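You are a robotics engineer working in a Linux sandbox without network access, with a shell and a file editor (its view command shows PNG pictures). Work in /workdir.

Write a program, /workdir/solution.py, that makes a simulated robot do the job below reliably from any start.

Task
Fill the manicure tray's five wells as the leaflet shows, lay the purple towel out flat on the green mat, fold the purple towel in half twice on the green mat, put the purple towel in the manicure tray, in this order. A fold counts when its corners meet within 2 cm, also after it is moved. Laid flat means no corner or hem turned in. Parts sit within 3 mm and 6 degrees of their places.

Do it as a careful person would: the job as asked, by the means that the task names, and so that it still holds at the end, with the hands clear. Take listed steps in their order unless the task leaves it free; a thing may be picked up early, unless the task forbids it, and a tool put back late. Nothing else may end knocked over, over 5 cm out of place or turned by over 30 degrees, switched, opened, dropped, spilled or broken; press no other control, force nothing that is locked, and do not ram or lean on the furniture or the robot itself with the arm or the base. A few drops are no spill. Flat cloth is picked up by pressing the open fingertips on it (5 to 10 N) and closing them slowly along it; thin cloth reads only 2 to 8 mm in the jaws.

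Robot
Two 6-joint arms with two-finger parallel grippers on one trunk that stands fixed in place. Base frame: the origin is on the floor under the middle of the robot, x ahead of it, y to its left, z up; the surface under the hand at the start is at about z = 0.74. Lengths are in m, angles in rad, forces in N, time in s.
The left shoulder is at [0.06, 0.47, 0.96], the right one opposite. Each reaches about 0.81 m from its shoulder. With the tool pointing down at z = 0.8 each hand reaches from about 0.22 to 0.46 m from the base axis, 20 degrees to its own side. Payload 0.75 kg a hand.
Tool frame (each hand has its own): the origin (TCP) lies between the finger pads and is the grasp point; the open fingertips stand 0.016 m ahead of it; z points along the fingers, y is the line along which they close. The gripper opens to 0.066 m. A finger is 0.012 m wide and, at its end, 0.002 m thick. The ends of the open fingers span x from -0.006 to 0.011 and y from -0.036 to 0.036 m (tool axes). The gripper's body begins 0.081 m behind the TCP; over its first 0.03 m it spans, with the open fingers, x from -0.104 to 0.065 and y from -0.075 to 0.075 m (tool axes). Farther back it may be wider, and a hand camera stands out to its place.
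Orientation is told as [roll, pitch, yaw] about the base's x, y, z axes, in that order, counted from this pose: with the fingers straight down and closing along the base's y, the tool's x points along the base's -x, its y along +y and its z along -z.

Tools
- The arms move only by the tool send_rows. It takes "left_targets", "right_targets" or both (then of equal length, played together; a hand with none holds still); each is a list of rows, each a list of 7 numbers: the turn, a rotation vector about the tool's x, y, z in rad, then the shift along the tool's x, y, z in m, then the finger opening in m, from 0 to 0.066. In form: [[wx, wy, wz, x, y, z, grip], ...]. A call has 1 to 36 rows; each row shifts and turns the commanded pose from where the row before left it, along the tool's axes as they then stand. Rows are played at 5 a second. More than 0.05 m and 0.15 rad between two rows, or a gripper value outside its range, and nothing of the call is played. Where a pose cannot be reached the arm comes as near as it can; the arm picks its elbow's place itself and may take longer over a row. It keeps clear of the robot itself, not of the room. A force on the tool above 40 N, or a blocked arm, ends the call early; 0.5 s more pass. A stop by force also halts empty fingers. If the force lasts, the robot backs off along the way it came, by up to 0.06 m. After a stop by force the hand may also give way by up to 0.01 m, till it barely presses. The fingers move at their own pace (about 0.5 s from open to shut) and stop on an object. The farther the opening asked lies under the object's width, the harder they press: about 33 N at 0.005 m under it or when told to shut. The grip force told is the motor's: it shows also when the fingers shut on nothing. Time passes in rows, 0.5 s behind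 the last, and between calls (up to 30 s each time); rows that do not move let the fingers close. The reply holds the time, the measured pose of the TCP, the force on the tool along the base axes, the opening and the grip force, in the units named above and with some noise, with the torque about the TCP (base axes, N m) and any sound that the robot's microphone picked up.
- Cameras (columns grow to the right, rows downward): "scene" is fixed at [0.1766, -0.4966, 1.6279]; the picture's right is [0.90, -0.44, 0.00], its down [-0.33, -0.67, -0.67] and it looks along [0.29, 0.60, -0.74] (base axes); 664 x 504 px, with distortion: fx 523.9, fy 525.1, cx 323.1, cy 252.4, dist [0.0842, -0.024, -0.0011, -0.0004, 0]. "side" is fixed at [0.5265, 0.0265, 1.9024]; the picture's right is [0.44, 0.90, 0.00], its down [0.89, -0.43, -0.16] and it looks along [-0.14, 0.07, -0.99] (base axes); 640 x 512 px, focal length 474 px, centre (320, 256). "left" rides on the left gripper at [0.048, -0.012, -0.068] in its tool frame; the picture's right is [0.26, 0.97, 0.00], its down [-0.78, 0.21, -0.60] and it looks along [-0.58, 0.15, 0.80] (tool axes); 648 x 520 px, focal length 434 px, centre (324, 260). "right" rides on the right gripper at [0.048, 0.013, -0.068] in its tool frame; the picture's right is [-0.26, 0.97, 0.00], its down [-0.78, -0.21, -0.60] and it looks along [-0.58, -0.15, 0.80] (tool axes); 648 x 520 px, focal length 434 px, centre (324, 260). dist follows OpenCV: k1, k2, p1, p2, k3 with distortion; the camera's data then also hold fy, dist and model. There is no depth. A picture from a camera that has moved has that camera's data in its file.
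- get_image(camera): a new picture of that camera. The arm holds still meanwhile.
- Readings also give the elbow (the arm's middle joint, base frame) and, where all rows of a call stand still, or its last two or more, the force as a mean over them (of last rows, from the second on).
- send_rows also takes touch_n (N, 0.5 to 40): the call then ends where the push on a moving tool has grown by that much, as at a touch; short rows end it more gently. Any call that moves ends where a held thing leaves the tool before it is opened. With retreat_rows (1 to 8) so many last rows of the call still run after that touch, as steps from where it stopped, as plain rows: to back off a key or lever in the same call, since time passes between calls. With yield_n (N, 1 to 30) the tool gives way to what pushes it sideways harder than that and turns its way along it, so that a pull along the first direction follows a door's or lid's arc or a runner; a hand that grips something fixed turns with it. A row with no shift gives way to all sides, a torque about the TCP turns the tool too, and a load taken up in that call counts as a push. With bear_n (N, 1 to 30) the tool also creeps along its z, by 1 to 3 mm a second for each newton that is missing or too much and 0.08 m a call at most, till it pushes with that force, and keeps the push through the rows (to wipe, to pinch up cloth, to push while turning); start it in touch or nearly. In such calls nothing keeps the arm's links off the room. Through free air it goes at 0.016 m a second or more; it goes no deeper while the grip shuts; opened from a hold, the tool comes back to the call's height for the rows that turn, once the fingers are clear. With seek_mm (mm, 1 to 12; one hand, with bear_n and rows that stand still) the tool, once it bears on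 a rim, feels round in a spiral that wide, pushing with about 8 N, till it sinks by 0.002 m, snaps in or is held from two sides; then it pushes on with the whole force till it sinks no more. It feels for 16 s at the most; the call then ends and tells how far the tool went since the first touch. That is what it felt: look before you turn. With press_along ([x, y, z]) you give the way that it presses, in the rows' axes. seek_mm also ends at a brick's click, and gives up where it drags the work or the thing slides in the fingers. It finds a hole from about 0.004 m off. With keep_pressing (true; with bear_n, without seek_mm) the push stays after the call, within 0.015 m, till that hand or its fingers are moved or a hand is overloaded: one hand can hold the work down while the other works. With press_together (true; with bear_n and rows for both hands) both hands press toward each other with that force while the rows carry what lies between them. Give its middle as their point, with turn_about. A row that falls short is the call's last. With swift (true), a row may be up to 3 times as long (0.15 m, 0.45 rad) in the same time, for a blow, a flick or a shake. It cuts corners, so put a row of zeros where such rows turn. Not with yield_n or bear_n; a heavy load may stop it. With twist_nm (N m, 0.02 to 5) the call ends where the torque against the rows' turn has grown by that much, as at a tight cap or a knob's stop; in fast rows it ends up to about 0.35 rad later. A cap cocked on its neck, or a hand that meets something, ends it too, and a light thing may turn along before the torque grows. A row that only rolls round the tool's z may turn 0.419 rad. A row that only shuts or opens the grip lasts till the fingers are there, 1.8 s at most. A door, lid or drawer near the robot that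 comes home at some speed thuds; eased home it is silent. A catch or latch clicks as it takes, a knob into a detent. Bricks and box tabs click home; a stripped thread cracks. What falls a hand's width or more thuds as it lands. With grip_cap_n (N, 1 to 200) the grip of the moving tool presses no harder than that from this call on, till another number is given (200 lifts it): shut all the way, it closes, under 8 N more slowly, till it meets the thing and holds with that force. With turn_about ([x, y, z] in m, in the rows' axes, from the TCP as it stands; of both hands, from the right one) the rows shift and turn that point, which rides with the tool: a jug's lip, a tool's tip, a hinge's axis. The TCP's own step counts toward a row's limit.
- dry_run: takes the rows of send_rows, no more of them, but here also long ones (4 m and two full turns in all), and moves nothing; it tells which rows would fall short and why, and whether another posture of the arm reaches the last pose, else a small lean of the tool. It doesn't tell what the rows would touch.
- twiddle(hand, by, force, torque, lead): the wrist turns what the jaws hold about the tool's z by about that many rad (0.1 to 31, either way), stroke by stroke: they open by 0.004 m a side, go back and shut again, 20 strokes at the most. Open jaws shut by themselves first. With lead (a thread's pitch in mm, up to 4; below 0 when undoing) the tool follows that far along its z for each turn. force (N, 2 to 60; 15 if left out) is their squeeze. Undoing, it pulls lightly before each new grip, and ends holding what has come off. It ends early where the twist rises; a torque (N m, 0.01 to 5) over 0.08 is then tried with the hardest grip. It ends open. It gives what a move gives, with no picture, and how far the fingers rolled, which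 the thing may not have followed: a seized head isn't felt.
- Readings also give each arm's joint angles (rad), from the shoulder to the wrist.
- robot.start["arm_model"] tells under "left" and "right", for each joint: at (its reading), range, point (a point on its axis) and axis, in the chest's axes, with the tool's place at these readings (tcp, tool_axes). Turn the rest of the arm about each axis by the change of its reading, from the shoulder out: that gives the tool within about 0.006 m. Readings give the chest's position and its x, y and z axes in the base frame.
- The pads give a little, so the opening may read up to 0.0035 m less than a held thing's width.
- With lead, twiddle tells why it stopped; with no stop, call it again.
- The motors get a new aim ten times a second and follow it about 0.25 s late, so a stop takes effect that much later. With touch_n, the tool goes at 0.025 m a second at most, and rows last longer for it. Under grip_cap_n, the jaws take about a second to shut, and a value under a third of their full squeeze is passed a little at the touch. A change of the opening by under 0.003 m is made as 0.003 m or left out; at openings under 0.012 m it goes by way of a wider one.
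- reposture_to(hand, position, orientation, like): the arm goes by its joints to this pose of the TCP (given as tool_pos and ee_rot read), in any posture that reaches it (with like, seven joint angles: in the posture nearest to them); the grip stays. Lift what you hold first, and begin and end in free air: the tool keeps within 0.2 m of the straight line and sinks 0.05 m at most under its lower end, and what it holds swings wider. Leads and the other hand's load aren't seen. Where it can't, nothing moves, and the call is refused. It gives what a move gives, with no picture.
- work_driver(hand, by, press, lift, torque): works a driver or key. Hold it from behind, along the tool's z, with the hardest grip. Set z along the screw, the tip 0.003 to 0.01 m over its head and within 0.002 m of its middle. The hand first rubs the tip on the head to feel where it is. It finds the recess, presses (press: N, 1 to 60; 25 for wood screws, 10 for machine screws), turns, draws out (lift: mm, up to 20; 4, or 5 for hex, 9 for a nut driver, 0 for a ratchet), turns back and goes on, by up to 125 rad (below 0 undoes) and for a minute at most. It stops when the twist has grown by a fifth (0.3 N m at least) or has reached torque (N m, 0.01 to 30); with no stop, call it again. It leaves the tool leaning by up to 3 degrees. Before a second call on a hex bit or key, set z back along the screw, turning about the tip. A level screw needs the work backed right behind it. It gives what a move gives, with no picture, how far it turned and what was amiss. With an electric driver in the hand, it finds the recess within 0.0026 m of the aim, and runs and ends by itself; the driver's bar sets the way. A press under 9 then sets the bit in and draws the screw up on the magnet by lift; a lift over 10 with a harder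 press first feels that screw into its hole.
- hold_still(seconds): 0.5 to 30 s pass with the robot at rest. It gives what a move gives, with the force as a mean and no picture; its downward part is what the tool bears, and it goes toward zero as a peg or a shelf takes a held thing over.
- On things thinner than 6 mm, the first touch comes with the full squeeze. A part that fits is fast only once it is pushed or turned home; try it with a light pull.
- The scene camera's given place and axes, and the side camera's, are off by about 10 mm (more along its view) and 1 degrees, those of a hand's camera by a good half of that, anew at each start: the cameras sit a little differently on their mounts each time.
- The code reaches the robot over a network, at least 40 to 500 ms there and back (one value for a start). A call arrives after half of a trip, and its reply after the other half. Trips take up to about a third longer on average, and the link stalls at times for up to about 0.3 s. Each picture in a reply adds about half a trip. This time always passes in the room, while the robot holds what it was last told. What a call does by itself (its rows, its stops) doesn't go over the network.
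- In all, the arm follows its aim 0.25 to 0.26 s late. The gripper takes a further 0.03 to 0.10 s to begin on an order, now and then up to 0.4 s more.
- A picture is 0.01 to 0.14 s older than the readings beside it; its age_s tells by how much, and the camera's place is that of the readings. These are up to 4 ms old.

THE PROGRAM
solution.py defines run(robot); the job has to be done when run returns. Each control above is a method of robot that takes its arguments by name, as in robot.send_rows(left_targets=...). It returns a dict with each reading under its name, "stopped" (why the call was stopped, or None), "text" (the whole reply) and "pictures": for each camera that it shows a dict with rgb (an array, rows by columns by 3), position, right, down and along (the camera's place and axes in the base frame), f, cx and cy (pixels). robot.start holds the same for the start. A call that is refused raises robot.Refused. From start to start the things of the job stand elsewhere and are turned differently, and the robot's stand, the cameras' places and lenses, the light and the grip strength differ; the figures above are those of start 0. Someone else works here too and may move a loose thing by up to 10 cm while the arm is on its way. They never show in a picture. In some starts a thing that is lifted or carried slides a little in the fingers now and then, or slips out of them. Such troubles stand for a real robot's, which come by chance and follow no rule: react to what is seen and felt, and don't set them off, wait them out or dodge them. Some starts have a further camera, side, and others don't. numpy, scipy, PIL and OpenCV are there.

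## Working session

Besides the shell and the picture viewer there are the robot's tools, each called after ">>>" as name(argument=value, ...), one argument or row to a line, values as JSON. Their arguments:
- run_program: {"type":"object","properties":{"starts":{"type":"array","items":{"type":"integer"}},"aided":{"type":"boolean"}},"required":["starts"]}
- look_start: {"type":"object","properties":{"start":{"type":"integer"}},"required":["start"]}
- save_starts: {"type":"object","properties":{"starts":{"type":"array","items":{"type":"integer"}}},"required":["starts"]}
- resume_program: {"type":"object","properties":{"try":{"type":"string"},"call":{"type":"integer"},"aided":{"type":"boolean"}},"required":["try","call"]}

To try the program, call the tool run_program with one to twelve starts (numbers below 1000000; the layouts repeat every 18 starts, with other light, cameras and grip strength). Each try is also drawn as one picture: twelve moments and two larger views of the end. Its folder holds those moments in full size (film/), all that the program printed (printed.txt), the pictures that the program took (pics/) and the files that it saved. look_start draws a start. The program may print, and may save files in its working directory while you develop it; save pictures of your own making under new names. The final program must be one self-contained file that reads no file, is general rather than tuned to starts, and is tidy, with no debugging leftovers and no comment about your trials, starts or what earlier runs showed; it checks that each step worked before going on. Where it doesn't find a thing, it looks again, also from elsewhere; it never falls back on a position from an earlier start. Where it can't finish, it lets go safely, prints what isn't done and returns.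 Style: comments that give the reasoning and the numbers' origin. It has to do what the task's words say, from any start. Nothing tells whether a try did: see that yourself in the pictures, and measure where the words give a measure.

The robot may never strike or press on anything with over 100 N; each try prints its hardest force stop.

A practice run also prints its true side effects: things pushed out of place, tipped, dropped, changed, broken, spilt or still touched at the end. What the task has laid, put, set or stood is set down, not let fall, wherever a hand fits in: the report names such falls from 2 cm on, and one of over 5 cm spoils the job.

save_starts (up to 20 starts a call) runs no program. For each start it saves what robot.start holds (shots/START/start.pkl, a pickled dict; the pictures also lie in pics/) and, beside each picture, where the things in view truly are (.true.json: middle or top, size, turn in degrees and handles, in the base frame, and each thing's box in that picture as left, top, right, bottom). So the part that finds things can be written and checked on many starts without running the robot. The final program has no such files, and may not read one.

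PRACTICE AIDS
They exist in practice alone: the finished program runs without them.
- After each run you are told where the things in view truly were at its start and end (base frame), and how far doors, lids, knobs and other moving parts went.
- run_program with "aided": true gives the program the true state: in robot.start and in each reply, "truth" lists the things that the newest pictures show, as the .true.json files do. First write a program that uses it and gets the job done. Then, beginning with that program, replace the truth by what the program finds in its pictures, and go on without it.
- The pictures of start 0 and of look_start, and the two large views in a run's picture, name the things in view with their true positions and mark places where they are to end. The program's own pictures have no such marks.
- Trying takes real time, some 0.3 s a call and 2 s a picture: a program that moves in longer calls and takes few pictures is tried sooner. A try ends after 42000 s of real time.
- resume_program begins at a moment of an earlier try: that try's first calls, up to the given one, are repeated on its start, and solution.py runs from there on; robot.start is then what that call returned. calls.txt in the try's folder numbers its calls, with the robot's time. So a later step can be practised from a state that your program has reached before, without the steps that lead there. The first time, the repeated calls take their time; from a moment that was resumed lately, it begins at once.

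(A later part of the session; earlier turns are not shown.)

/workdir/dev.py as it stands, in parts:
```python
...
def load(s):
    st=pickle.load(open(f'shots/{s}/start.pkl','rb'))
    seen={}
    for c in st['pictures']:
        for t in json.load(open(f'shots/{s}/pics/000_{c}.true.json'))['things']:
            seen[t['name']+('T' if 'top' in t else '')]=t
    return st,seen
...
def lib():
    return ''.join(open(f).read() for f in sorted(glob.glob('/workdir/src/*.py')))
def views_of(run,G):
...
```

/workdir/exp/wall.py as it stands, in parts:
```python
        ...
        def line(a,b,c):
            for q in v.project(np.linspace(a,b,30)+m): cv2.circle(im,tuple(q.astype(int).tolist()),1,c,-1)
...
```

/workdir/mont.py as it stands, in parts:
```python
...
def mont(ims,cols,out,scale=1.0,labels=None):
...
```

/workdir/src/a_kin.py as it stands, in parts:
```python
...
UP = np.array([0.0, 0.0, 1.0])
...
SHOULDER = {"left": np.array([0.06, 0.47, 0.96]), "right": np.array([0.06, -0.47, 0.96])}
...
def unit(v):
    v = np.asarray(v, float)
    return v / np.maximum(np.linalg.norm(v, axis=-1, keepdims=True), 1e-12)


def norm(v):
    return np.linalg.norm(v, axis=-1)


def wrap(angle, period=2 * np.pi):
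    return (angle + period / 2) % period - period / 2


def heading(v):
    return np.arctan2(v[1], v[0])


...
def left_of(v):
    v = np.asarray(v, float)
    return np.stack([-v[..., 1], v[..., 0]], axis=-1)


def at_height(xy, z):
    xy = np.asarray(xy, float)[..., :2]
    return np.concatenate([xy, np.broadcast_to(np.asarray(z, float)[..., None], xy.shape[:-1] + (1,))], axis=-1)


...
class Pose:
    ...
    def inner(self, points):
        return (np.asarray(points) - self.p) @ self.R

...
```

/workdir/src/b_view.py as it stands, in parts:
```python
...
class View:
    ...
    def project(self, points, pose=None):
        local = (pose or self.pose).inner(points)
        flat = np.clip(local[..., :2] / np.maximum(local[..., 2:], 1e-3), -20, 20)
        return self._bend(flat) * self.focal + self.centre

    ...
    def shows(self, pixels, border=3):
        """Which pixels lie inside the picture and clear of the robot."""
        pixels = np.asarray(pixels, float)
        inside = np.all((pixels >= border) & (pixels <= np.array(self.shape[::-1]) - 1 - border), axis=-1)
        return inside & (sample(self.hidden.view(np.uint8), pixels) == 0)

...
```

```bash
cd /workdir && cat src/e_parts.py src/f_bench.py exp/dbg.py exp/e3.py dev.py mk.sh
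```

```text
# ======================================================================================
# The five parts and their wells
# ======================================================================================

WELL_X = 0.103
WELLS = ((0.0995, .018), (0.049, .0125), (-0.0035, .0225), (-0.0565, .0145), (-0.1035, .0145))


def turn_wells_forward(views, place):
    """Of the four ways round that the nearly square tray may lie, the one whose wells show as dark spots."""
    angles = np.linspace(0, 2 * np.pi, 12, endpoint=False)
    ring = np.c_[np.cos(angles), np.sin(angles)]
    inside, outside = (np.vstack([[WELL_X, y] + ring * (radius + beyond) for y, radius in WELLS])
                       for beyond in (-0.003, 0.006))
    shifts = Grid((-0.02, -0.02), (0.021, 0.021), 0.003).xy.reshape(-1, 1, 2)
    best = (-np.inf, None)
    for yaw in place[2] + np.arange(4) * np.pi / 2:
        score = 0
        for view in views:
            wood = np.where(view.paint("wood") & ~view.hidden, np.log(view.value + 0.02), np.nan)
            pixels = [view.project(at_height(spots @ turn_z(yaw)[:2, :2].T + place[:2] + shifts, TABLE_Z + TRAY_TOP))
                      for spots in (outside, inside)]
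            step = np.nan_to_num(sample(wood, pixels[0]) - sample(wood, pixels[1])) * view.shows(pixels[0])
            score = score + np.clip(step, -0.3, 0.3).sum(axis=1)
        if score.max() > best[0]:
            best = (score.max(), np.r_[place[:2] + shifts[score.argmax(), 0], wrap(yaw)])
    return best[1]


# ======================================================================================
# The workplace: what stands where, and how a hand gets about in it
# ======================================================================================

TRAVEL_Z = TABLE_Z + 0.22   # a carried bottle clears a standing one at this height of the TCP
TRAY_TOP = LANDMARKS["tray"][2]

# The bench's fixed surroundings in the mat's frame, measured in the scene camera's pictures.
WALL_Y = 0.575              # the wall on the left
TABLE_FRONT = -0.225        # the table's front edge
BOARDS = ((0.19, -0.26, 0.26), (0.135, -1.1, -0.48))   # leaflet stands: front foot x, y from, y to
BOARD_SLOPE, BOARD_HEIGHT = 0.6, 0.27                  # they lean back by 0.6 rad
OTHER_KIT = ((-0.15, -1.1, 0.0), (0.15, -0.565, 0.05))  # someone else's work, to the right
PLINTH = ((-0.3, -0.7, 0.0), (0.18, 0.7, 0.845))       # the robot's own, in the base frame


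class Bench:
    """What is known of the things on the table, and the moves that keep clear of them."""

    def __init__(self, rig):
        self.rig, self.cal = rig, rig.cal
        self.places = {}     # part -> pose of its foot, for the parts that stand or lie about
        self.heap = None     # points on top of the towel, as long as it is only in the way

    @property
    def mat(self):
        return self.cal.frame("mat")

    @property
    def tray(self):
        return self.cal.frame("tray")

    # ---- clearance ----

    def gap(self, points, ignore=(), ground=True):
        """The least distance from these points to anything known."""
        local = self.mat.inner(points)
        gaps = [WALL_Y - local[:, 1], box_distance(local, *OTHER_KIT), box_distance(points, *PLINTH)]
        for foot, y_from, y_to in BOARDS:
            front = (foot - local[:, 0]) * np.cos(BOARD_SLOPE) + local[:, 2] * np.sin(BOARD_SLOPE)
            gaps.append(np.max([front, y_from - local[:, 1], local[:, 1] - y_to, local[:, 2] - BOARD_HEIGHT], axis=0))
        if ground:
            gaps.append(points[:, 2] - MAT_Z)
        if "tray" not in ignore:
            size = LANDMARKS["tray"]
            gaps.append(box_distance(self.tray.inner(points), size * [-0.5, -0.5, 0], size * [0.5, 0.5, 1]))
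        gaps += [part.distance(pose.inner(points)) for part, pose in self.places.items() if part not in ignore]
        return float(np.min(gaps))

    def room(self, side, tool, width=OPEN, ignore=(), touching=False):
        """The gap round the arm at a pose; with `touching`, the fingertips may be on the ground."""
        return min(self.gap(arm_points(side, tool), ignore),
                   self.gap(tool.outer(jaw_points(width)), ignore, ground=not touching))

    def allows(self, side, tool, spare=0.012):
        return reachable(side, tool, -0.015) and reachable(side, self.cal.reading_for(side, tool), spare)

    # ---- travel ----

    def hub(self, side, yaw=None):
        """A pose in free air in front of the shoulder, where the hand can turn any way."""
        place = SHOULDER[side] + [0.27, MIRROR[side] * 0.10, 0.05]
        return Pose(place, tool_axes(heading(outward(side, place)) if yaw is None else yaw))

    def _swing(self, side, start, end):
        """Poses from start to end with the joints moving evenly, so that none runs into its stop."""
        first, last = joints_for(side, start), joints_for(side, end)
        path = []
        for share in np.linspace(0, 1, 3 + int(np.abs(last - first).max() / 0.2))[1:-1]:
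            pose = joint_frames(side, first + share * (last - first))[2]
            path.append(pose.shifted(UP * max(0.0, min(start.p[2], end.p[2]) - pose.p[2])))
        return path + [end]

    def route(self, side, goal, height=TRAVEL_Z):
        """Up to the travel height, across, and down; by way of the hub where that gives more room."""
        start = self.rig.aim[side]
        up, over = (pose.shifted(UP * max(0.0, height - pose.p[2])) for pose in (start, goal))
        best = None
        for pull in (0.0, 0.3, 0.6, 1.0):
            stops = [up]
            for end in (up, over) if pull else ():
                q, home = joints_for(side, end), joints_for(side, self.hub(side))
                stops.append(joint_frames(side, q + pull * (home - q) * [1, 1, 1, 1, 1, 0])[2])
            path = [pose for a, b in zip(stops, stops[1:] + [over]) for pose in self._swing(side, a, b)]
            room = min(self.room(side, pose) for pose in path[:-1])
            if best is None or room > best[0] + 0.003:
                best = (room, path)
            if room > min(0.03, self.room(side, up), self.room(side, over)) - 0.002:
                break
        return [up] + best[1] + [goal]

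    def travel(self, goals, height=TRAVEL_Z, step=0.035, **options):
        routes = {}
        for side, goal in goals.items():
            if side in self.rig.adrift:
                self.rig.move(side, self.route(side, goal, height)[0])
                self.rig.refresh_command(side)
            self.rig.trim[side][:] = 0
            routes[side] = self.route(side, goal, height)
        count = max(len(route) for route in routes.values())
        self.rig.follow({side: route + route[-1:] * (count - len(route)) for side, route in routes.items()},
                        step, **options)

    # ---- looking ----

    def viewpoint(self, side, target, yaw, distance, lean=0.0):
        """A tool pose that has the target in the gap between the open fingers, or None.

        The hand leans outward by as much more than `lean` as it takes to get there.
        """
        target = at_height(target, TABLE_Z)
        window = unit([-0.4, -0.1 * MIRROR[side], 0.9])
        bearing = heading(outward(side, target))
        for extra in np.arange(0, 1.0, 0.07):
            for twist in (0.0, 0.3, -0.3):
                R = tool_axes(yaw + twist, lean + extra, bearing)
                tool = Pose(target - R @ (window * distance + self.cal.told_mount[side].p), R)
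                if tool.p[0] > 0.2 and self.allows(side, tool) and self.room(side, tool) > 0.035:
                    return tool
        return None

    def fixed_views(self):
        """Pictures of the fixed cameras, leaving out one that is dazzled."""
        views = [self.rig.look(camera) for camera in self.rig.fixed_cameras]
        return [view for view in views if np.median(view.value) < 0.93 and view.paint("green").any()]

    def mark(self, view, slack=0.02, landmarks=tuple(LANDMARKS)):
        for landmark in landmarks:
            mark_landmark(view, landmark, self.cal.frame(landmark), slack)

    def find_landmarks_roughly(self):
        views = [self.rig.look(name, picture) for name, picture in self.rig.robot.start["pictures"].items()]
        for yaw in (0.0, 0.8, -0.8, None):
            found = {landmark: search_landmark(views, landmark) for landmark in LANDMARKS}
            if all(place is not None for place in found.values()):
                for landmark, place in found.items():
                    self.cal.put(landmark, place)
                return
            if yaw is not None:
                self.rig.follow({side: [self.hub(side, yaw * MIRROR[side])] for side in SHOULDER}, rest=1)
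                views += [self.rig.look(side) for side in SHOULDER] + self.fixed_views()
        raise Setback("the mat or the tray is nowhere to be seen")

    def survey(self):
        """Calibrate by showing both hand cameras the landmarks from many sides. Returns the views."""
        self.find_landmarks_roughly()
        half = LANDMARKS["mat"] / 2
        middle, tray = self.mat.p, self.tray.p
        near_left, far_left, near_right, far_right = (self.mat.outer(half * [x, y, 0]) for y in (1, -1) for x in (-1, 1))
        # (target, yaw, distance, lean): the yaws and leans vary so that each wrist joint's error shows.
        tour = {"left": [(tray, 1.1, 0.36, 0), (tray, 0.1, 0.40, 0), (tray, 0.0, 0.36, 0.5), (far_left, -0.6, 0.36, 0.3),
                         (middle, -1.2, 0.50, 0.2), (tray, -1.3, 0.34, 0.2), (near_left, -2.3, 0.32, 0),
                         (near_left, -0.6, 0.33, 0), (near_left, 1.2, 0.36, 0)],
                "right": [(middle, 1.2, 0.48, 0.2), (far_right, 0.6, 0.36, 0.3), (near_right, 2.3, 0.30, 0),
                          (far_right, 2.0, 0.36, 0.3), (near_right, 0.9, 0.42, 0.4), (near_right, 0.3, 0.32, 0),
                          (far_right, -0.7, 0.36, 0.3), (near_right, -1.0, 0.34, 0), (near_right, 1.5, 0.38, 0)]}
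        views = []
        for stop in range(len(tour["left"])):
            goals = {side: self.viewpoint(side, *tour[side][stop]) or self.hub(side) for side in SHOULDER}
            self.travel(goals, rest=1)
            views += [self.rig.look(side) for side in SHOULDER]
            if stop in (2, 5):
                views += self.fixed_views()
        for side in SHOULDER:
            own = [view for view in views if view.camera == side]
            self.cal.mount[side] = fit_camera_mount(own, self.cal.told_mount[side])
            for view in own:
                view.hidden[:] = False
                self.rig.hide_fingers(view, OPEN)
        for view in views:
            self.mark(view, 0.08, ["mat"])
        self.cal.adjust(views, [80, 60, 40, 25, 15, 8, 5, 3], learn=False)
        self.find_tray(views)
        for view in views:
            self.mark(view, 0.05)
        self.cal.adjust(views, [80, 60, 40, 25, 15, 8, 5, 3, 2, 1.5, 1.5])
        return views

    def find_tray(self, views):
        place = search_landmark(views, "tray")
        if place is None:
            raise Setback("the tray is nowhere to be seen")
        self.cal.put("tray", turn_wells_forward(views, place))

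# ---- development only ----
import pickle, time, traceback
np.set_printoptions(precision=1, suppress=True, linewidth=200)
LOG=[]; TRUTH={}; T0=time.time()
def T_up(r):
    for t in r.get('truth') or []: TRUTH[t['name']+('T' if 'top' in t else '')]=t
class Spy:
    def __init__(s,robot): s._r=robot; s.start=robot.start; s.Refused=robot.Refused; s.n=0; s.t=0; T_up(robot.start)
    def __getattr__(s,name):
        def f(**kw):
            s.n+=1; r=getattr(s._r,name)(**kw); T_up(r); s.t=r.get('t',s.t)
            if name=='get_image': s.pic=r['pictures'][kw['camera']]
            ex={k:r[k] for k in r if k not in s.start and 'allow' not in k and 'mean' not in k and k not in('taken','truth')}
            if ex or r['stopped']: note('!!',name,r['stopped'],ex)
            return r
        return f
SPY=None
def note(*a): print(f'[{SPY.n} {SPY.t:.0f}s v{len(LOG)}]',*a)
_look=Rig.look
def look(self,camera,picture=None):
    v=_look(self,camera,picture); p=dict(picture or SPY.pic)
    p['rgb']=cv2.imencode('.webp',p['rgb'],[cv2.IMWRITE_WEBP_QUALITY,101])[1]
    v.idx=len(LOG); e=dict(n=SPY.n,cam=camera,pic=p,truth=dict(TRUTH),x=self.cal.x.copy(),slot=self.cal.slot,tools={k:(self.tool(k).p,self.tool(k).R,self.width(k)) for k in SHOULDER})
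    LOG.append(e); v.entry=e; LIVE.append(v)
    while len(LIVE)>40: freeze(LIVE.pop(0))
    return v
LIVE=[]
def freeze(v): v.entry.update(pose=(v.pose.p,v.pose.R),gains=v.gains,hidden=np.packbits(v.hidden),joints=v.joints)
Rig.look=look
def dump():
    for v in LIVE: freeze(v)
    pickle.dump(LOG,open('log.pkl','wb'))
def spied(f):
    def run(robot):
        global SPY
        SPY=Spy(robot)
        try: f(SPY)
        except Exception: traceback.print_exc()
        dump(); note('end real',round(time.time()-T0))
    return run
@spied
def run(robot):
    rig=Rig(robot);b=Bench(rig);vs=b.survey();c=rig.cal
    tm=np.array(TRUTH['green matT']['top']);tt=TRUTH['manicure tray']
    W=b.mat@Pose(at_height(tm,.74),np.eye(3)).inv()
    note('mat',(c.x[c.slot['mat']]-np.r_[tm[:2],0])*1000,'tray',(W.inv()@b.tray).p[:2]*1000-np.array(tt['centre'][:2])*1000,np.degrees(heading((W.inv()@b.tray).R[:,0]))-tt['yaw'])
    note('gaps',np.percentile(np.abs(np.concatenate([c.gaps(v,l) for v in vs for l in v.marks])),[50,90]))
    for n in ['remover bottle','cuticle cream jar','red polish bottle','pink polish bottle','nail buffer block']:
        p=W.outer(TRUTH[n]['centre']);k='left' if p[1]>.05 else 'right'; az=heading(outward(k,p))
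        for yaw,lean,h in ((az,0,.07),(az-MIRROR[k]*.9,.5,.07)):
            P=Pose(at_height(p,TRUTH[n]['foot_top_z'][1]),tool_axes(yaw,lean,yaw)).ahead(-h)
            if b.allows(k,P) and b.room(k,P)>.02:
                b.travel({k:P},rest=1);rig.look(k).entry['part']=(n,p,heading(W.R[:,0]))
    # fine positioning test
    for xy,lean in (((.72,.4),.6),((.45,.3),0)):
        P=Pose(at_height(xy,.87),tool_axes(0,lean,0));b.travel({'left':P.shifted(UP*.06)})
        for h in (.04,.025,.015,.008,.004,0,0,0):
            m=rig.miss('left');rig.retrim('left');rig.move('left',P.shifted(UP*h));print(m*1000,end=' ')
        print()
        for i in range(5):
            rig.move('left',P.shifted([-.002,.002,0]));print(rig.miss('left')[3:]*1000,end=' ');rig.retrim('left')
        for i in range(5):
            rig.move('left',P);print(rig.miss('left')[3:]*1000,end=' ');rig.retrim('left')
        print()
    rig.adrift.add('left');rig.refresh_command('left');note(rig.miss('left')*1000)
import json,pickle,cv2,numpy as np
from mont import mont
def load(s):
    st=pickle.load(open(f'shots/{s}/start.pkl','rb'))
    seen={}
    for c in st['pictures']:
        for t in json.load(open(f'shots/{s}/pics/000_{c}.true.json'))['things']:
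            seen[t['name']+('T' if 'top' in t else '')]=t
    return st,seen
def loadpic(path):
    p=json.load(open(path[:-4]+'.json')); p={k:(np.array(v) if isinstance(v,list) else v) for k,v in p.items()}
    p['rgb']=cv2.imread(path)[:,:,::-1].copy(); return p
def proj(p,P):
    R=np.array([p['right'],p['down'],p['along']]); X=(np.array(P)-p['position'])@R.T
    x=X[:,:2]/X[:,2:]
    if 'dist' in p:
        k1,k2,p1,p2,k3=p['dist']; r2=(x**2).sum(1,keepdims=True)
        x=x*(1+k1*r2+k2*r2**2)
    return x*[p['f'],p.get('fy',p['f'])]+[p['cx'],p['cy']],X[:,2]
def rect(c,size,yaw,z,n=40):
    a=np.radians(yaw);R=np.array([[np.cos(a),-np.sin(a)],[np.sin(a),np.cos(a)]])
    C=np.array([[1,1],[1,-1],[-1,-1],[-1,1],[1,1]])*np.array(size[:2])/2@R.T+c[:2]
    P=np.vstack([np.linspace(C[i],C[i+1],n) for i in range(4)])
    return np.c_[P,np.full(len(P),z)]
import glob,os
def lib():
    return ''.join(open(f).read() for f in sorted(glob.glob('/workdir/src/*.py')))
def views_of(run,G):
    L=pickle.load(open(f'/workdir/runs/{run}/log.pkl','rb'))
    class A:
        log=L
        def __len__(s):return len(L)
        def __getitem__(s,i):
            e=L[i];p=dict(e['pic']);p['rgb']=cv2.imdecode(p['rgb'],1)
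            v=G['View'](e['cam'],p,e['gains']);v.pose=G['Pose'](*e['pose']);v.hidden=np.unpackbits(e['hidden'])[:v.shape[0]*v.shape[1]].reshape(v.shape)>0
            v.joints=e['joints'];v.e=e;v.bgr=p['rgb'][:,:,::-1].copy();v.idx=i;return v
    return A()
def dots(im,P,c=(0,0,255),r=1):
    for q in np.reshape(P,(-1,2)): cv2.circle(im,tuple(np.clip(np.round(q),-1e4,1e4).astype(int).tolist()),r,c,-1)
    return im
#!/bin/sh
cd /workdir; cat src/*.py exp/dbg.py exp/$1.py > solution.py; python3 -c "exec(open('solution.py').read())"; date
```

```bash
cd /workdir && ls runs runs/005_start3 && cat mont.py && python3 - <<'E'
from dev import *
G={};exec(lib(),G)
ims=[]
for r in ('005_start3','005_start9','005_start15'):
    V=views_of(r,G)
    for i,e in enumerate(V.log):
        if 'part' in e:
            print(r,i,e['cam'],e['part'][0]); cv2.imwrite(f'v/p_{r}_{i:02d}.png',V[i].bgr)
print(V.log[-1]['truth'])
E
python3 mont.py v/m.png 3 0.8 v/p_005_start3_*.png
```

```text
runs:
002_start0
003_start1
003_start2
003_start4
003_start6
004_start0
005_start15
005_start3
005_start9

runs/005_start3:
calls.txt
film
film.png
log.pkl
pics
printed.txt
solution.py
import cv2,numpy as np,sys
def mont(ims,cols,out,scale=1.0,labels=None):
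    h=max(i.shape[0] for i in ims);w=max(i.shape[1] for i in ims)
    rows=(len(ims)+cols-1)//cols
    M=np.zeros((rows*h,cols*w,3),np.uint8)
    for k,i in enumerate(ims):
        i=i.copy()
        if i.ndim==2:i=cv2.cvtColor(i,cv2.COLOR_GRAY2BGR)
        if labels: cv2.putText(i,str(labels[k]),(5,20),0,0.6,(0,255,255),2)
        M[k//cols*h:k//cols*h+i.shape[0],k%cols*w:k%cols*w+i.shape[1]]=i
    if scale!=1:M=cv2.resize(M,None,fx=scale,fy=scale,interpolation=cv2.INTER_AREA)
    cv2.imwrite(out,M)
if __name__=='__main__':
    out,cols,scale=sys.argv[1],int(sys.argv[2]),float(sys.argv[3])
    fs=sys.argv[4:]
    mont([cv2.imread(f) for f in fs],cols,out,scale,['/'.join(f.replace('pics/','').split('/')[-2:])[:-4] for f in fs])
005_start3 26 left remover bottle
005_start3 27 left cuticle cream jar
005_start3 28 left cuticle cream jar
005_start3 29 left red polish bottle
005_start3 30 left red polish bottle
005_start3 31 right pink polish bottle
005_start3 32 right pink polish bottle
005_start3 33 right nail buffer block
005_start3 34 right nail buffer block
005_start9 26 left remover bottle
005_start9 27 left remover bottle
005_start9 28 left cuticle cream jar
005_start9 29 left cuticle cream jar
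005_start9 30 left red polish bottle
005_start9 31 left red polish bottle
005_start9 32 right pink polish bottle
005_start9 33 right pink polish bottle
005_start9 34 right nail buffer block
005_start9 35 right nail buffer block
005_start15 38 left remover bottle
005_start15 39 left remover bottle
005_start15 40 left cuticle cream jar
005_start15 41 left cuticle cream jar
005_start15 42 left red polish bottle
005_start15 43 left red polish bottle
005_start15 44 right pink polish bottle
005_start15 45 right pink polish bottle
005_start15 46 right nail buffer block
005_start15 47 right nail buffer block
{'manicure tray': {'name': 'manicure tray', 'centre': [0.522, 0.473, 0.751], 'size': [0.276, 0.256, 0.022], 'yaw': 172.0, 'tilt': 0, 'foot_top_z': [0.74, 0.762]}, 'red polish bottle': {'name': 'red polish bottle', 'centre': [0.322, 0.372, 0.775], 'size': [0.029, 0.029, 0.07], 'yaw': -60.0, 'tilt': 0, 'foot_top_z': [0.74, 0.81]}, 'remover bottle': {'name': 'remover bottle', 'centre': [0.292, 0.452, 0.789], 'size': [0.036, 0.036, 0.099], 'yaw': -9.0, 'tilt': 0, 'foot_top_z': [0.74, 0.839]}, 'cuticle cream jar': {'name': 'cuticle cream jar', 'centre': [0.322, 0.545, 0.76], 'size': [0.045, 0.045, 0.04], 'yaw': -109.0, 'tilt': 0, 'foot_top_z': [0.74, 0.78]}, 'pink polish bottle': {'name': 'pink polish bottle', 'centre': [0.326, -0.284, 0.775], 'size': [0.029, 0.029, 0.07], 'yaw': 171.0, 'tilt': 0, 'foot_top_z': [0.74, 0.81]}, 'nail buffer block': {'name': 'nail buffer block', 'centre': [0.392, -0.31, 0.785], 'size': [0.025, 0.025, 0.09], 'yaw': -172.0, 'tilt': 0, 'foot_top_z': [0.74, 0.83]}, 'purple towel': {'name': 'purple towel', 'centre': [0.491, -0.273, 0.761], 'corners': [[0.411, -0.281, 0.743], [0.505, -0.395, 0.751], [0.6, -0.222, 0.75], [0.432, -0.175, 0.746]], 'top_z': 0.814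, 'own_corners': [[0.459, -0.168, 0.743], [0.411, -0.281, 0.743], [0.554, -0.377, 0.743], [0.524, -0.225, 0.775]], 'lies_open': 0.28}, 'green matT': {'name': 'green mat', 'top': [0.461, 0.07, 0.743], 'size': [0.464, 0.364], 'yaw': 90.0}, 'manicure trayT': {'name': 'manicure tray', 'top': [0.553, 0.469, 0.746], 'size': [0.24, 0.198], 'yaw': -98.0}, 'white round bead': {'name': 'white round bead', 'centre': [0.456, -0.54, 0.753], 'size': [0.016, 0.015, 0.014], 'yaw': -90.0, 'tilt': 0, 'foot_top_z': [0.746, 0.76]}, 'purple round bead': {'name': 'purple round bead', 'centre': [0.406, -0.59, 0.753], 'size': [0.016, 0.015, 0.014], 'yaw': -90.0, 'tilt': 0, 'foot_top_z': [0.746, 0.76]}, 'gold flat bead': {'name': 'gold flat bead', 'centre': [0.506, -0.54, 0.75], 'size': [0.014, 0.013, 0.008], 'yaw': -90.0, 'tilt': 0, 'foot_top_z': [0.746, 0.754]}, 'black round bead': {'name': 'black round bead', 'centre': [0.456, -0.59, 0.753], 'size': [0.016, 0.015, 0.014], 'yaw': -90.0, 'tilt': 0, 'foot_top_z': [0.746, 0.76]}, 'red round bead': {'name': 'red round bead', 'centre': [0.506, -0.59, 0.753], 'size': [0.016, 0.015, 0.014], 'yaw': -90.0, 'tilt': 0, 'foot_top_z': [0.746, 0.76]}, 'charm pin': {'name': 'charm pin', 'centre': [0.476, -0.69, 0.813], 'size': [0.022, 0.01, 0.134], 'yaw': -90.0, 'tilt': 0, 'foot_top_z': [0.746, 0.88]}, 'manicure tray leaflet': {'name': 'manicure tray leaflet', 'centre': [0.793, 0.028, 0.873], 'size': [0.42, 0.193, 0.265], 'yaw': -93.0, 'tilt': 0, 'foot_top_z': [0.74, 1.005]}}
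```

View /workdir/v/m.png

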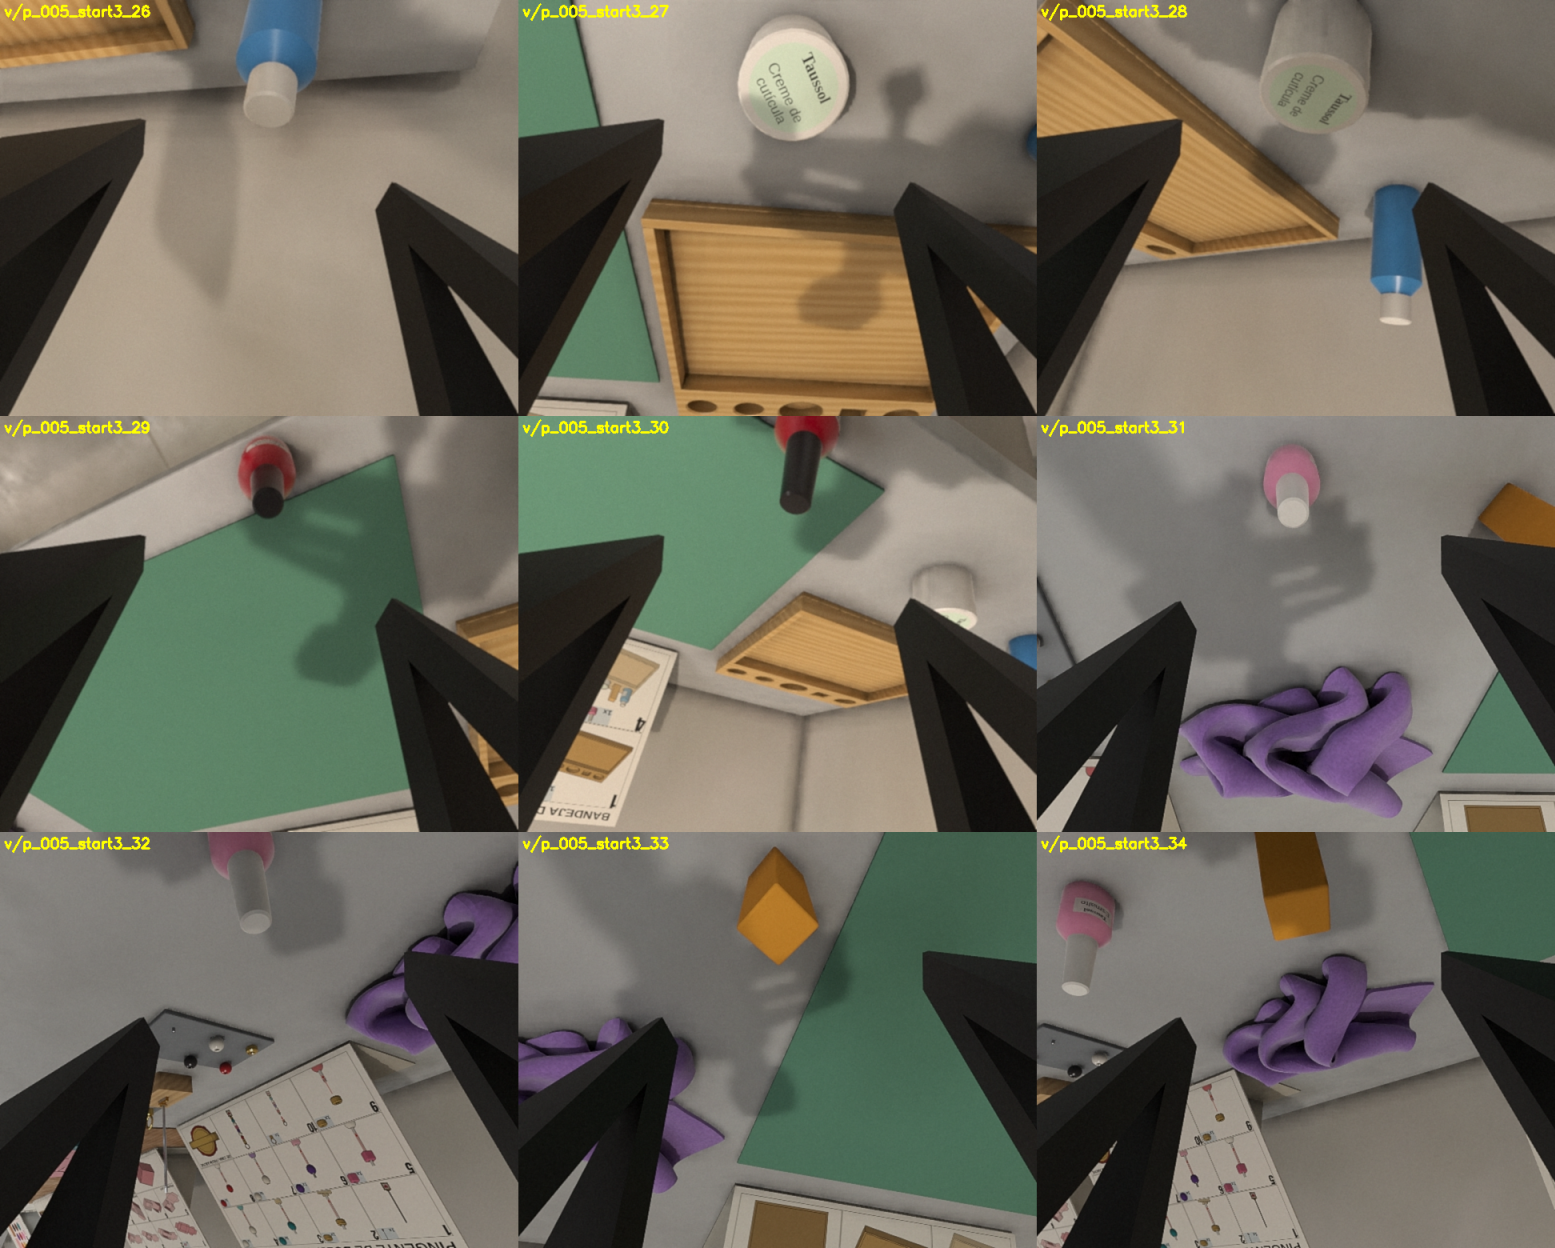

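View /workdir/start0/pics/000_scene.png

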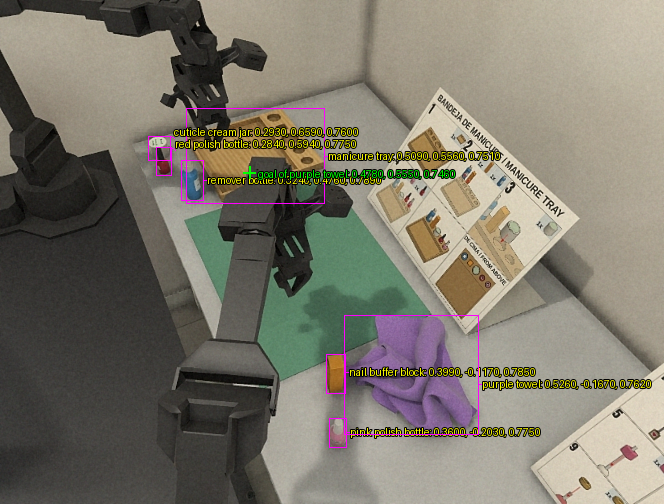

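```bash
cd /workdir && python3 - <<'E'
from dev import *
G={};exec(lib(),G)
ims=[];lab=[]
def leaf(t):
    c=np.array(t['centre']);a=np.radians(t['yaw']);u=np.array([np.cos(a),np.sin(a),0]);n=np.array([-np.sin(a),np.cos(a),0])
    if u[1]>0:u=-u
    if n[0]<0:n=-n
    up=n*np.sin(.6)+np.array([0,0,np.cos(.6)])
    foot=c-n*t['size'][1]/2;foot[2]=.745
    U,Vv=np.meshgrid(np.linspace(-.23,.23,460),np.linspace(.34,-.02,360))
    return foot+U[...,None]*u+Vv[...,None]*up
for s in range(18):
    st,T=load(s)
    t=T.get('manicure tray leaflet')
    if not t: continue
    print(s,t['centre'],t['yaw'],T['green matT']['top'])
    v=G['View']('scene',st['pictures']['scene'])
    px=v.project(leaf(t)).astype(np.float32)
    ims.append(cv2.remap(st['pictures']['scene']['rgb'][:,:,::-1].copy(),px[...,0],px[...,1],cv2.INTER_CUBIC));lab.append(s)
mont(ims,4,'v/m.png',1,lab)
E
```

```text
7 [0.775, 0.07, 0.873] -93.0 [0.461, 0.07, 0.743]
```

View /workdir/v/m.png

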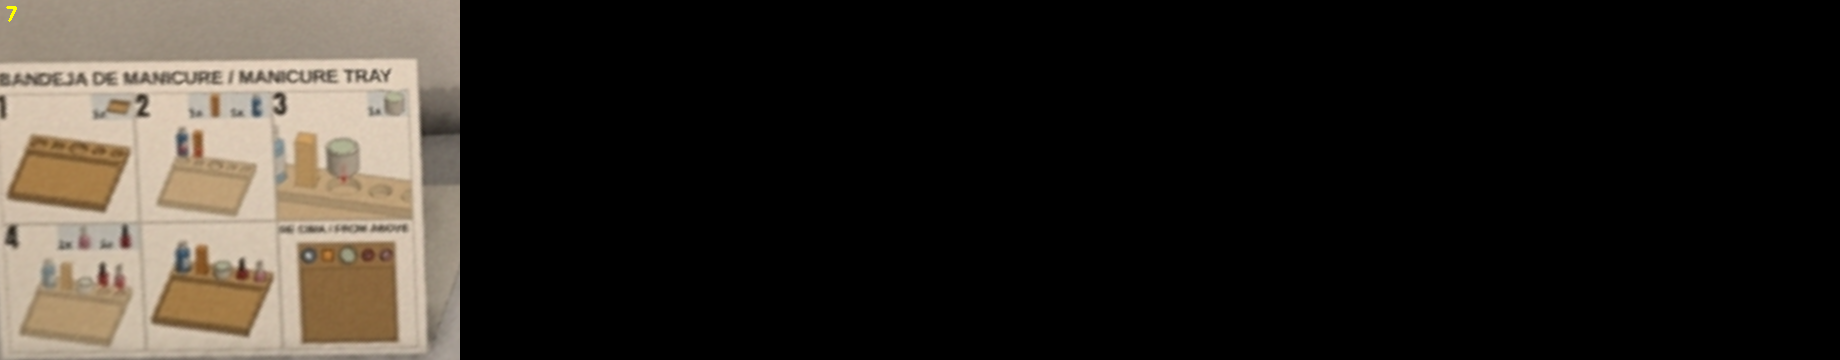

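```bash
cd /workdir && python3 - <<'E'
from dev import *
G={};exec(lib(),G)
ims=[];lab=[]
def leaf(m):
    u=np.array([0,-1,0]);n=np.array([1,0,0])
    up=n*np.sin(.6)+np.array([0,0,np.cos(.6)])
    foot=np.array([m[0]+.22,m[1],.745])
    U,Vv=np.meshgrid(np.linspace(-.28,.28,600),np.linspace(.22,-.04,280))
    return foot+U[...,None]*u+Vv[...,None]*up
for s in range(18):
    st,T=load(s)
    cam='scene'
    v=G['View'](cam,st['pictures'][cam])
    px=v.project(leaf(T['green matT']['top'])).astype(np.float32)
    ims.append(cv2.remap(st['pictures'][cam]['rgb'][:,:,::-1].copy(),px[...,0],px[...,1],cv2.INTER_CUBIC));lab.append(s)
mont(ims,3,'v/m.png',1,lab)
E
```

```text
(no output)
```

View /workdir/v/m.png

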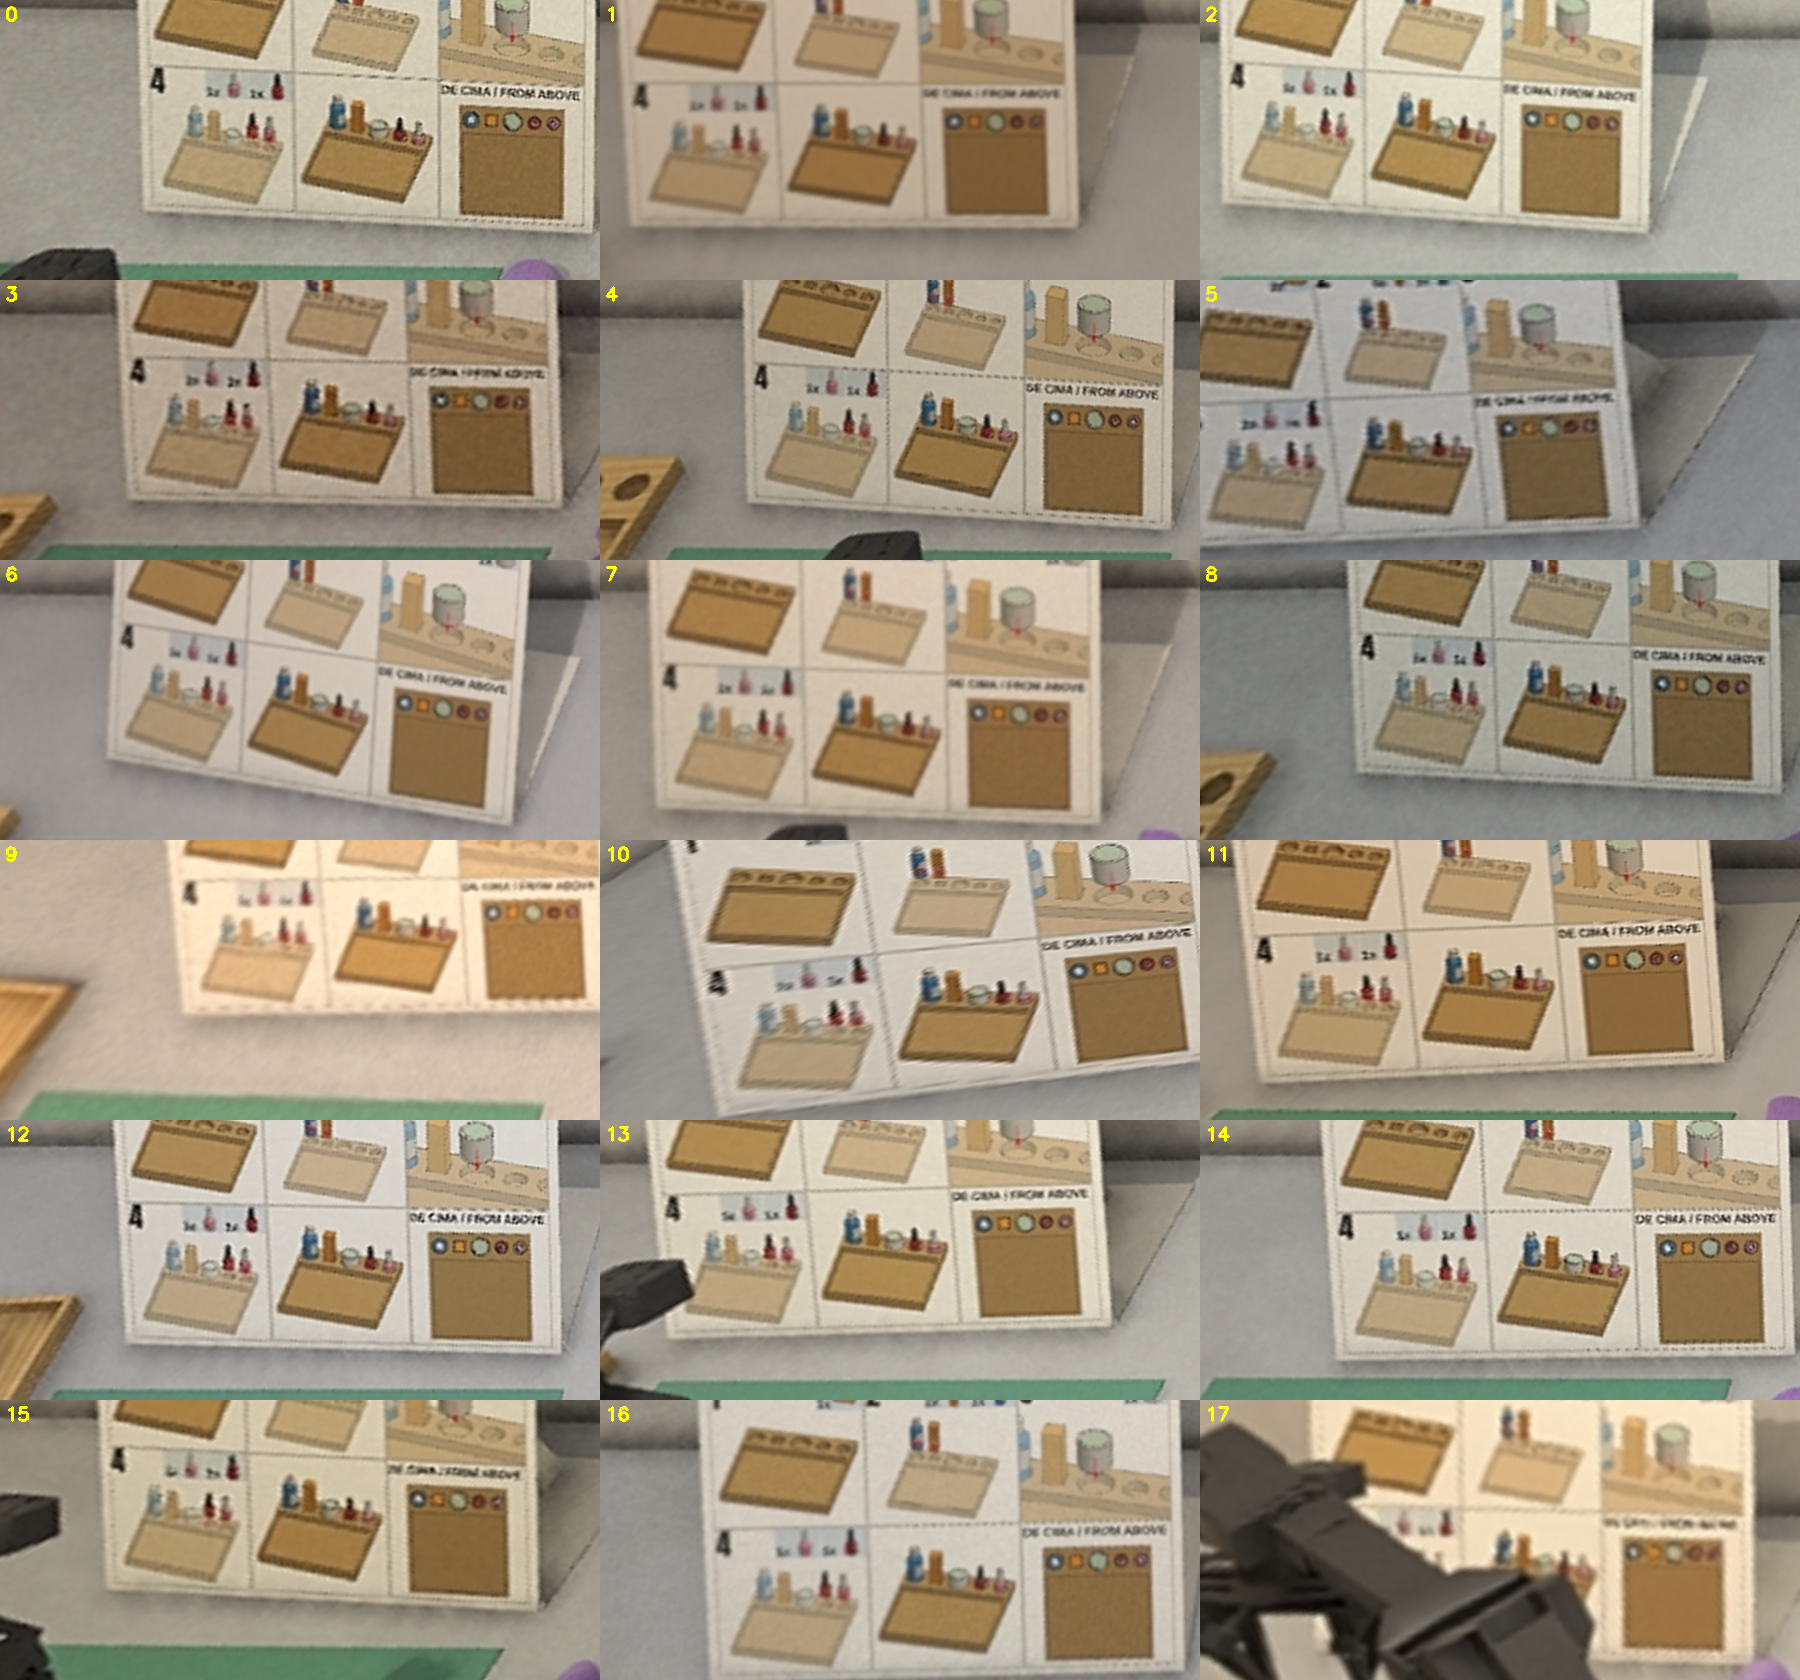

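```bash
cd /workdir && cat > exp/prof.py <<'E'
from dev import *
G={};exec(lib(),G);globals().update(G)
import sys
names=['remover bottle','cuticle cream jar','red polish bottle','pink polish bottle']
rows=[]
for n in names:
    c=[]
    for r in ('005_start3','005_start9','005_start15'):
        V=views_of(r,G)
        P=[e['part'] for e in V.log if 'part' in e and e['part'][0]==n][0]
        p=at_height(P[1],.74);T=V.log[-1]['truth'][n]
        for i,e in enumerate(V.log):
            if e['cam'] not in SHOULDER or i<len(V.log)-32: continue
            v=V[i];d=p+UP*.03-v.pose.p
            px=v.project([p,p+UP*T['size'][2]])
            if v.shows(px,25).all() and v.pose.inner(p)[2]>0:
                el=np.arcsin(-d[2]/norm(d))
                c.append((np.cos(el)**3/norm(d),r,i,v,p,el,np.degrees(wrap(heading(-d)-np.radians(T['yaw'])-P[2]))))
    c.sort(key=lambda t:-t[0])
    for s,r,i,v,p,el,rel in c[:5]:
        u=at_height(-left_of(unit((p-v.pose.p)[:2])),0.)
        U,Z=np.meshgrid(np.arange(-.03,.03,.0002),np.arange(.11,-.02,-.0002))
        if n!='remover bottle': U,Z=U[150:],Z[150:]
        px=v.project(p+U[...,None]*u+Z[...,None]*UP).astype(np.float32)
        im=cv2.remap(v.bgr,px[...,0],px[...,1],cv2.INTER_CUBIC)
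        for z in range(0,len(im),50): cv2.line(im,(0,z),(20,z),(0,255,255));cv2.putText(im,str(round(Z[z,0]*1000)),(22,z+4),0,.35,(0,255,255))
        for x in range(0,300,25): cv2.line(im,(x,len(im)-10),(x,len(im)),(0,255,255))
        cv2.putText(im,f'el{np.degrees(el):.0f} az{rel:.0f}',(180,15),0,.45,(0,255,255))
        rows.append(im)
a=[np.hstack(rows[i*5:i*5+5]) for i in range(4)]
cv2.imwrite('v/m.png',np.vstack([a[0],a[1]]));cv2.imwrite('v/m2.png',np.vstack([a[2],a[3]]))
E
PYTHONPATH=. python3 exp/prof.py
```

```text
Traceback (most recent call last):
  File "/workdir/exp/prof.py", line 1, in <module>
    from dev import *
  File "/workdir/dev.py", line 1, in <module>
    import json,pickle,cv2,numpy as np
ModuleNotFoundError: No module named 'cv2'
```

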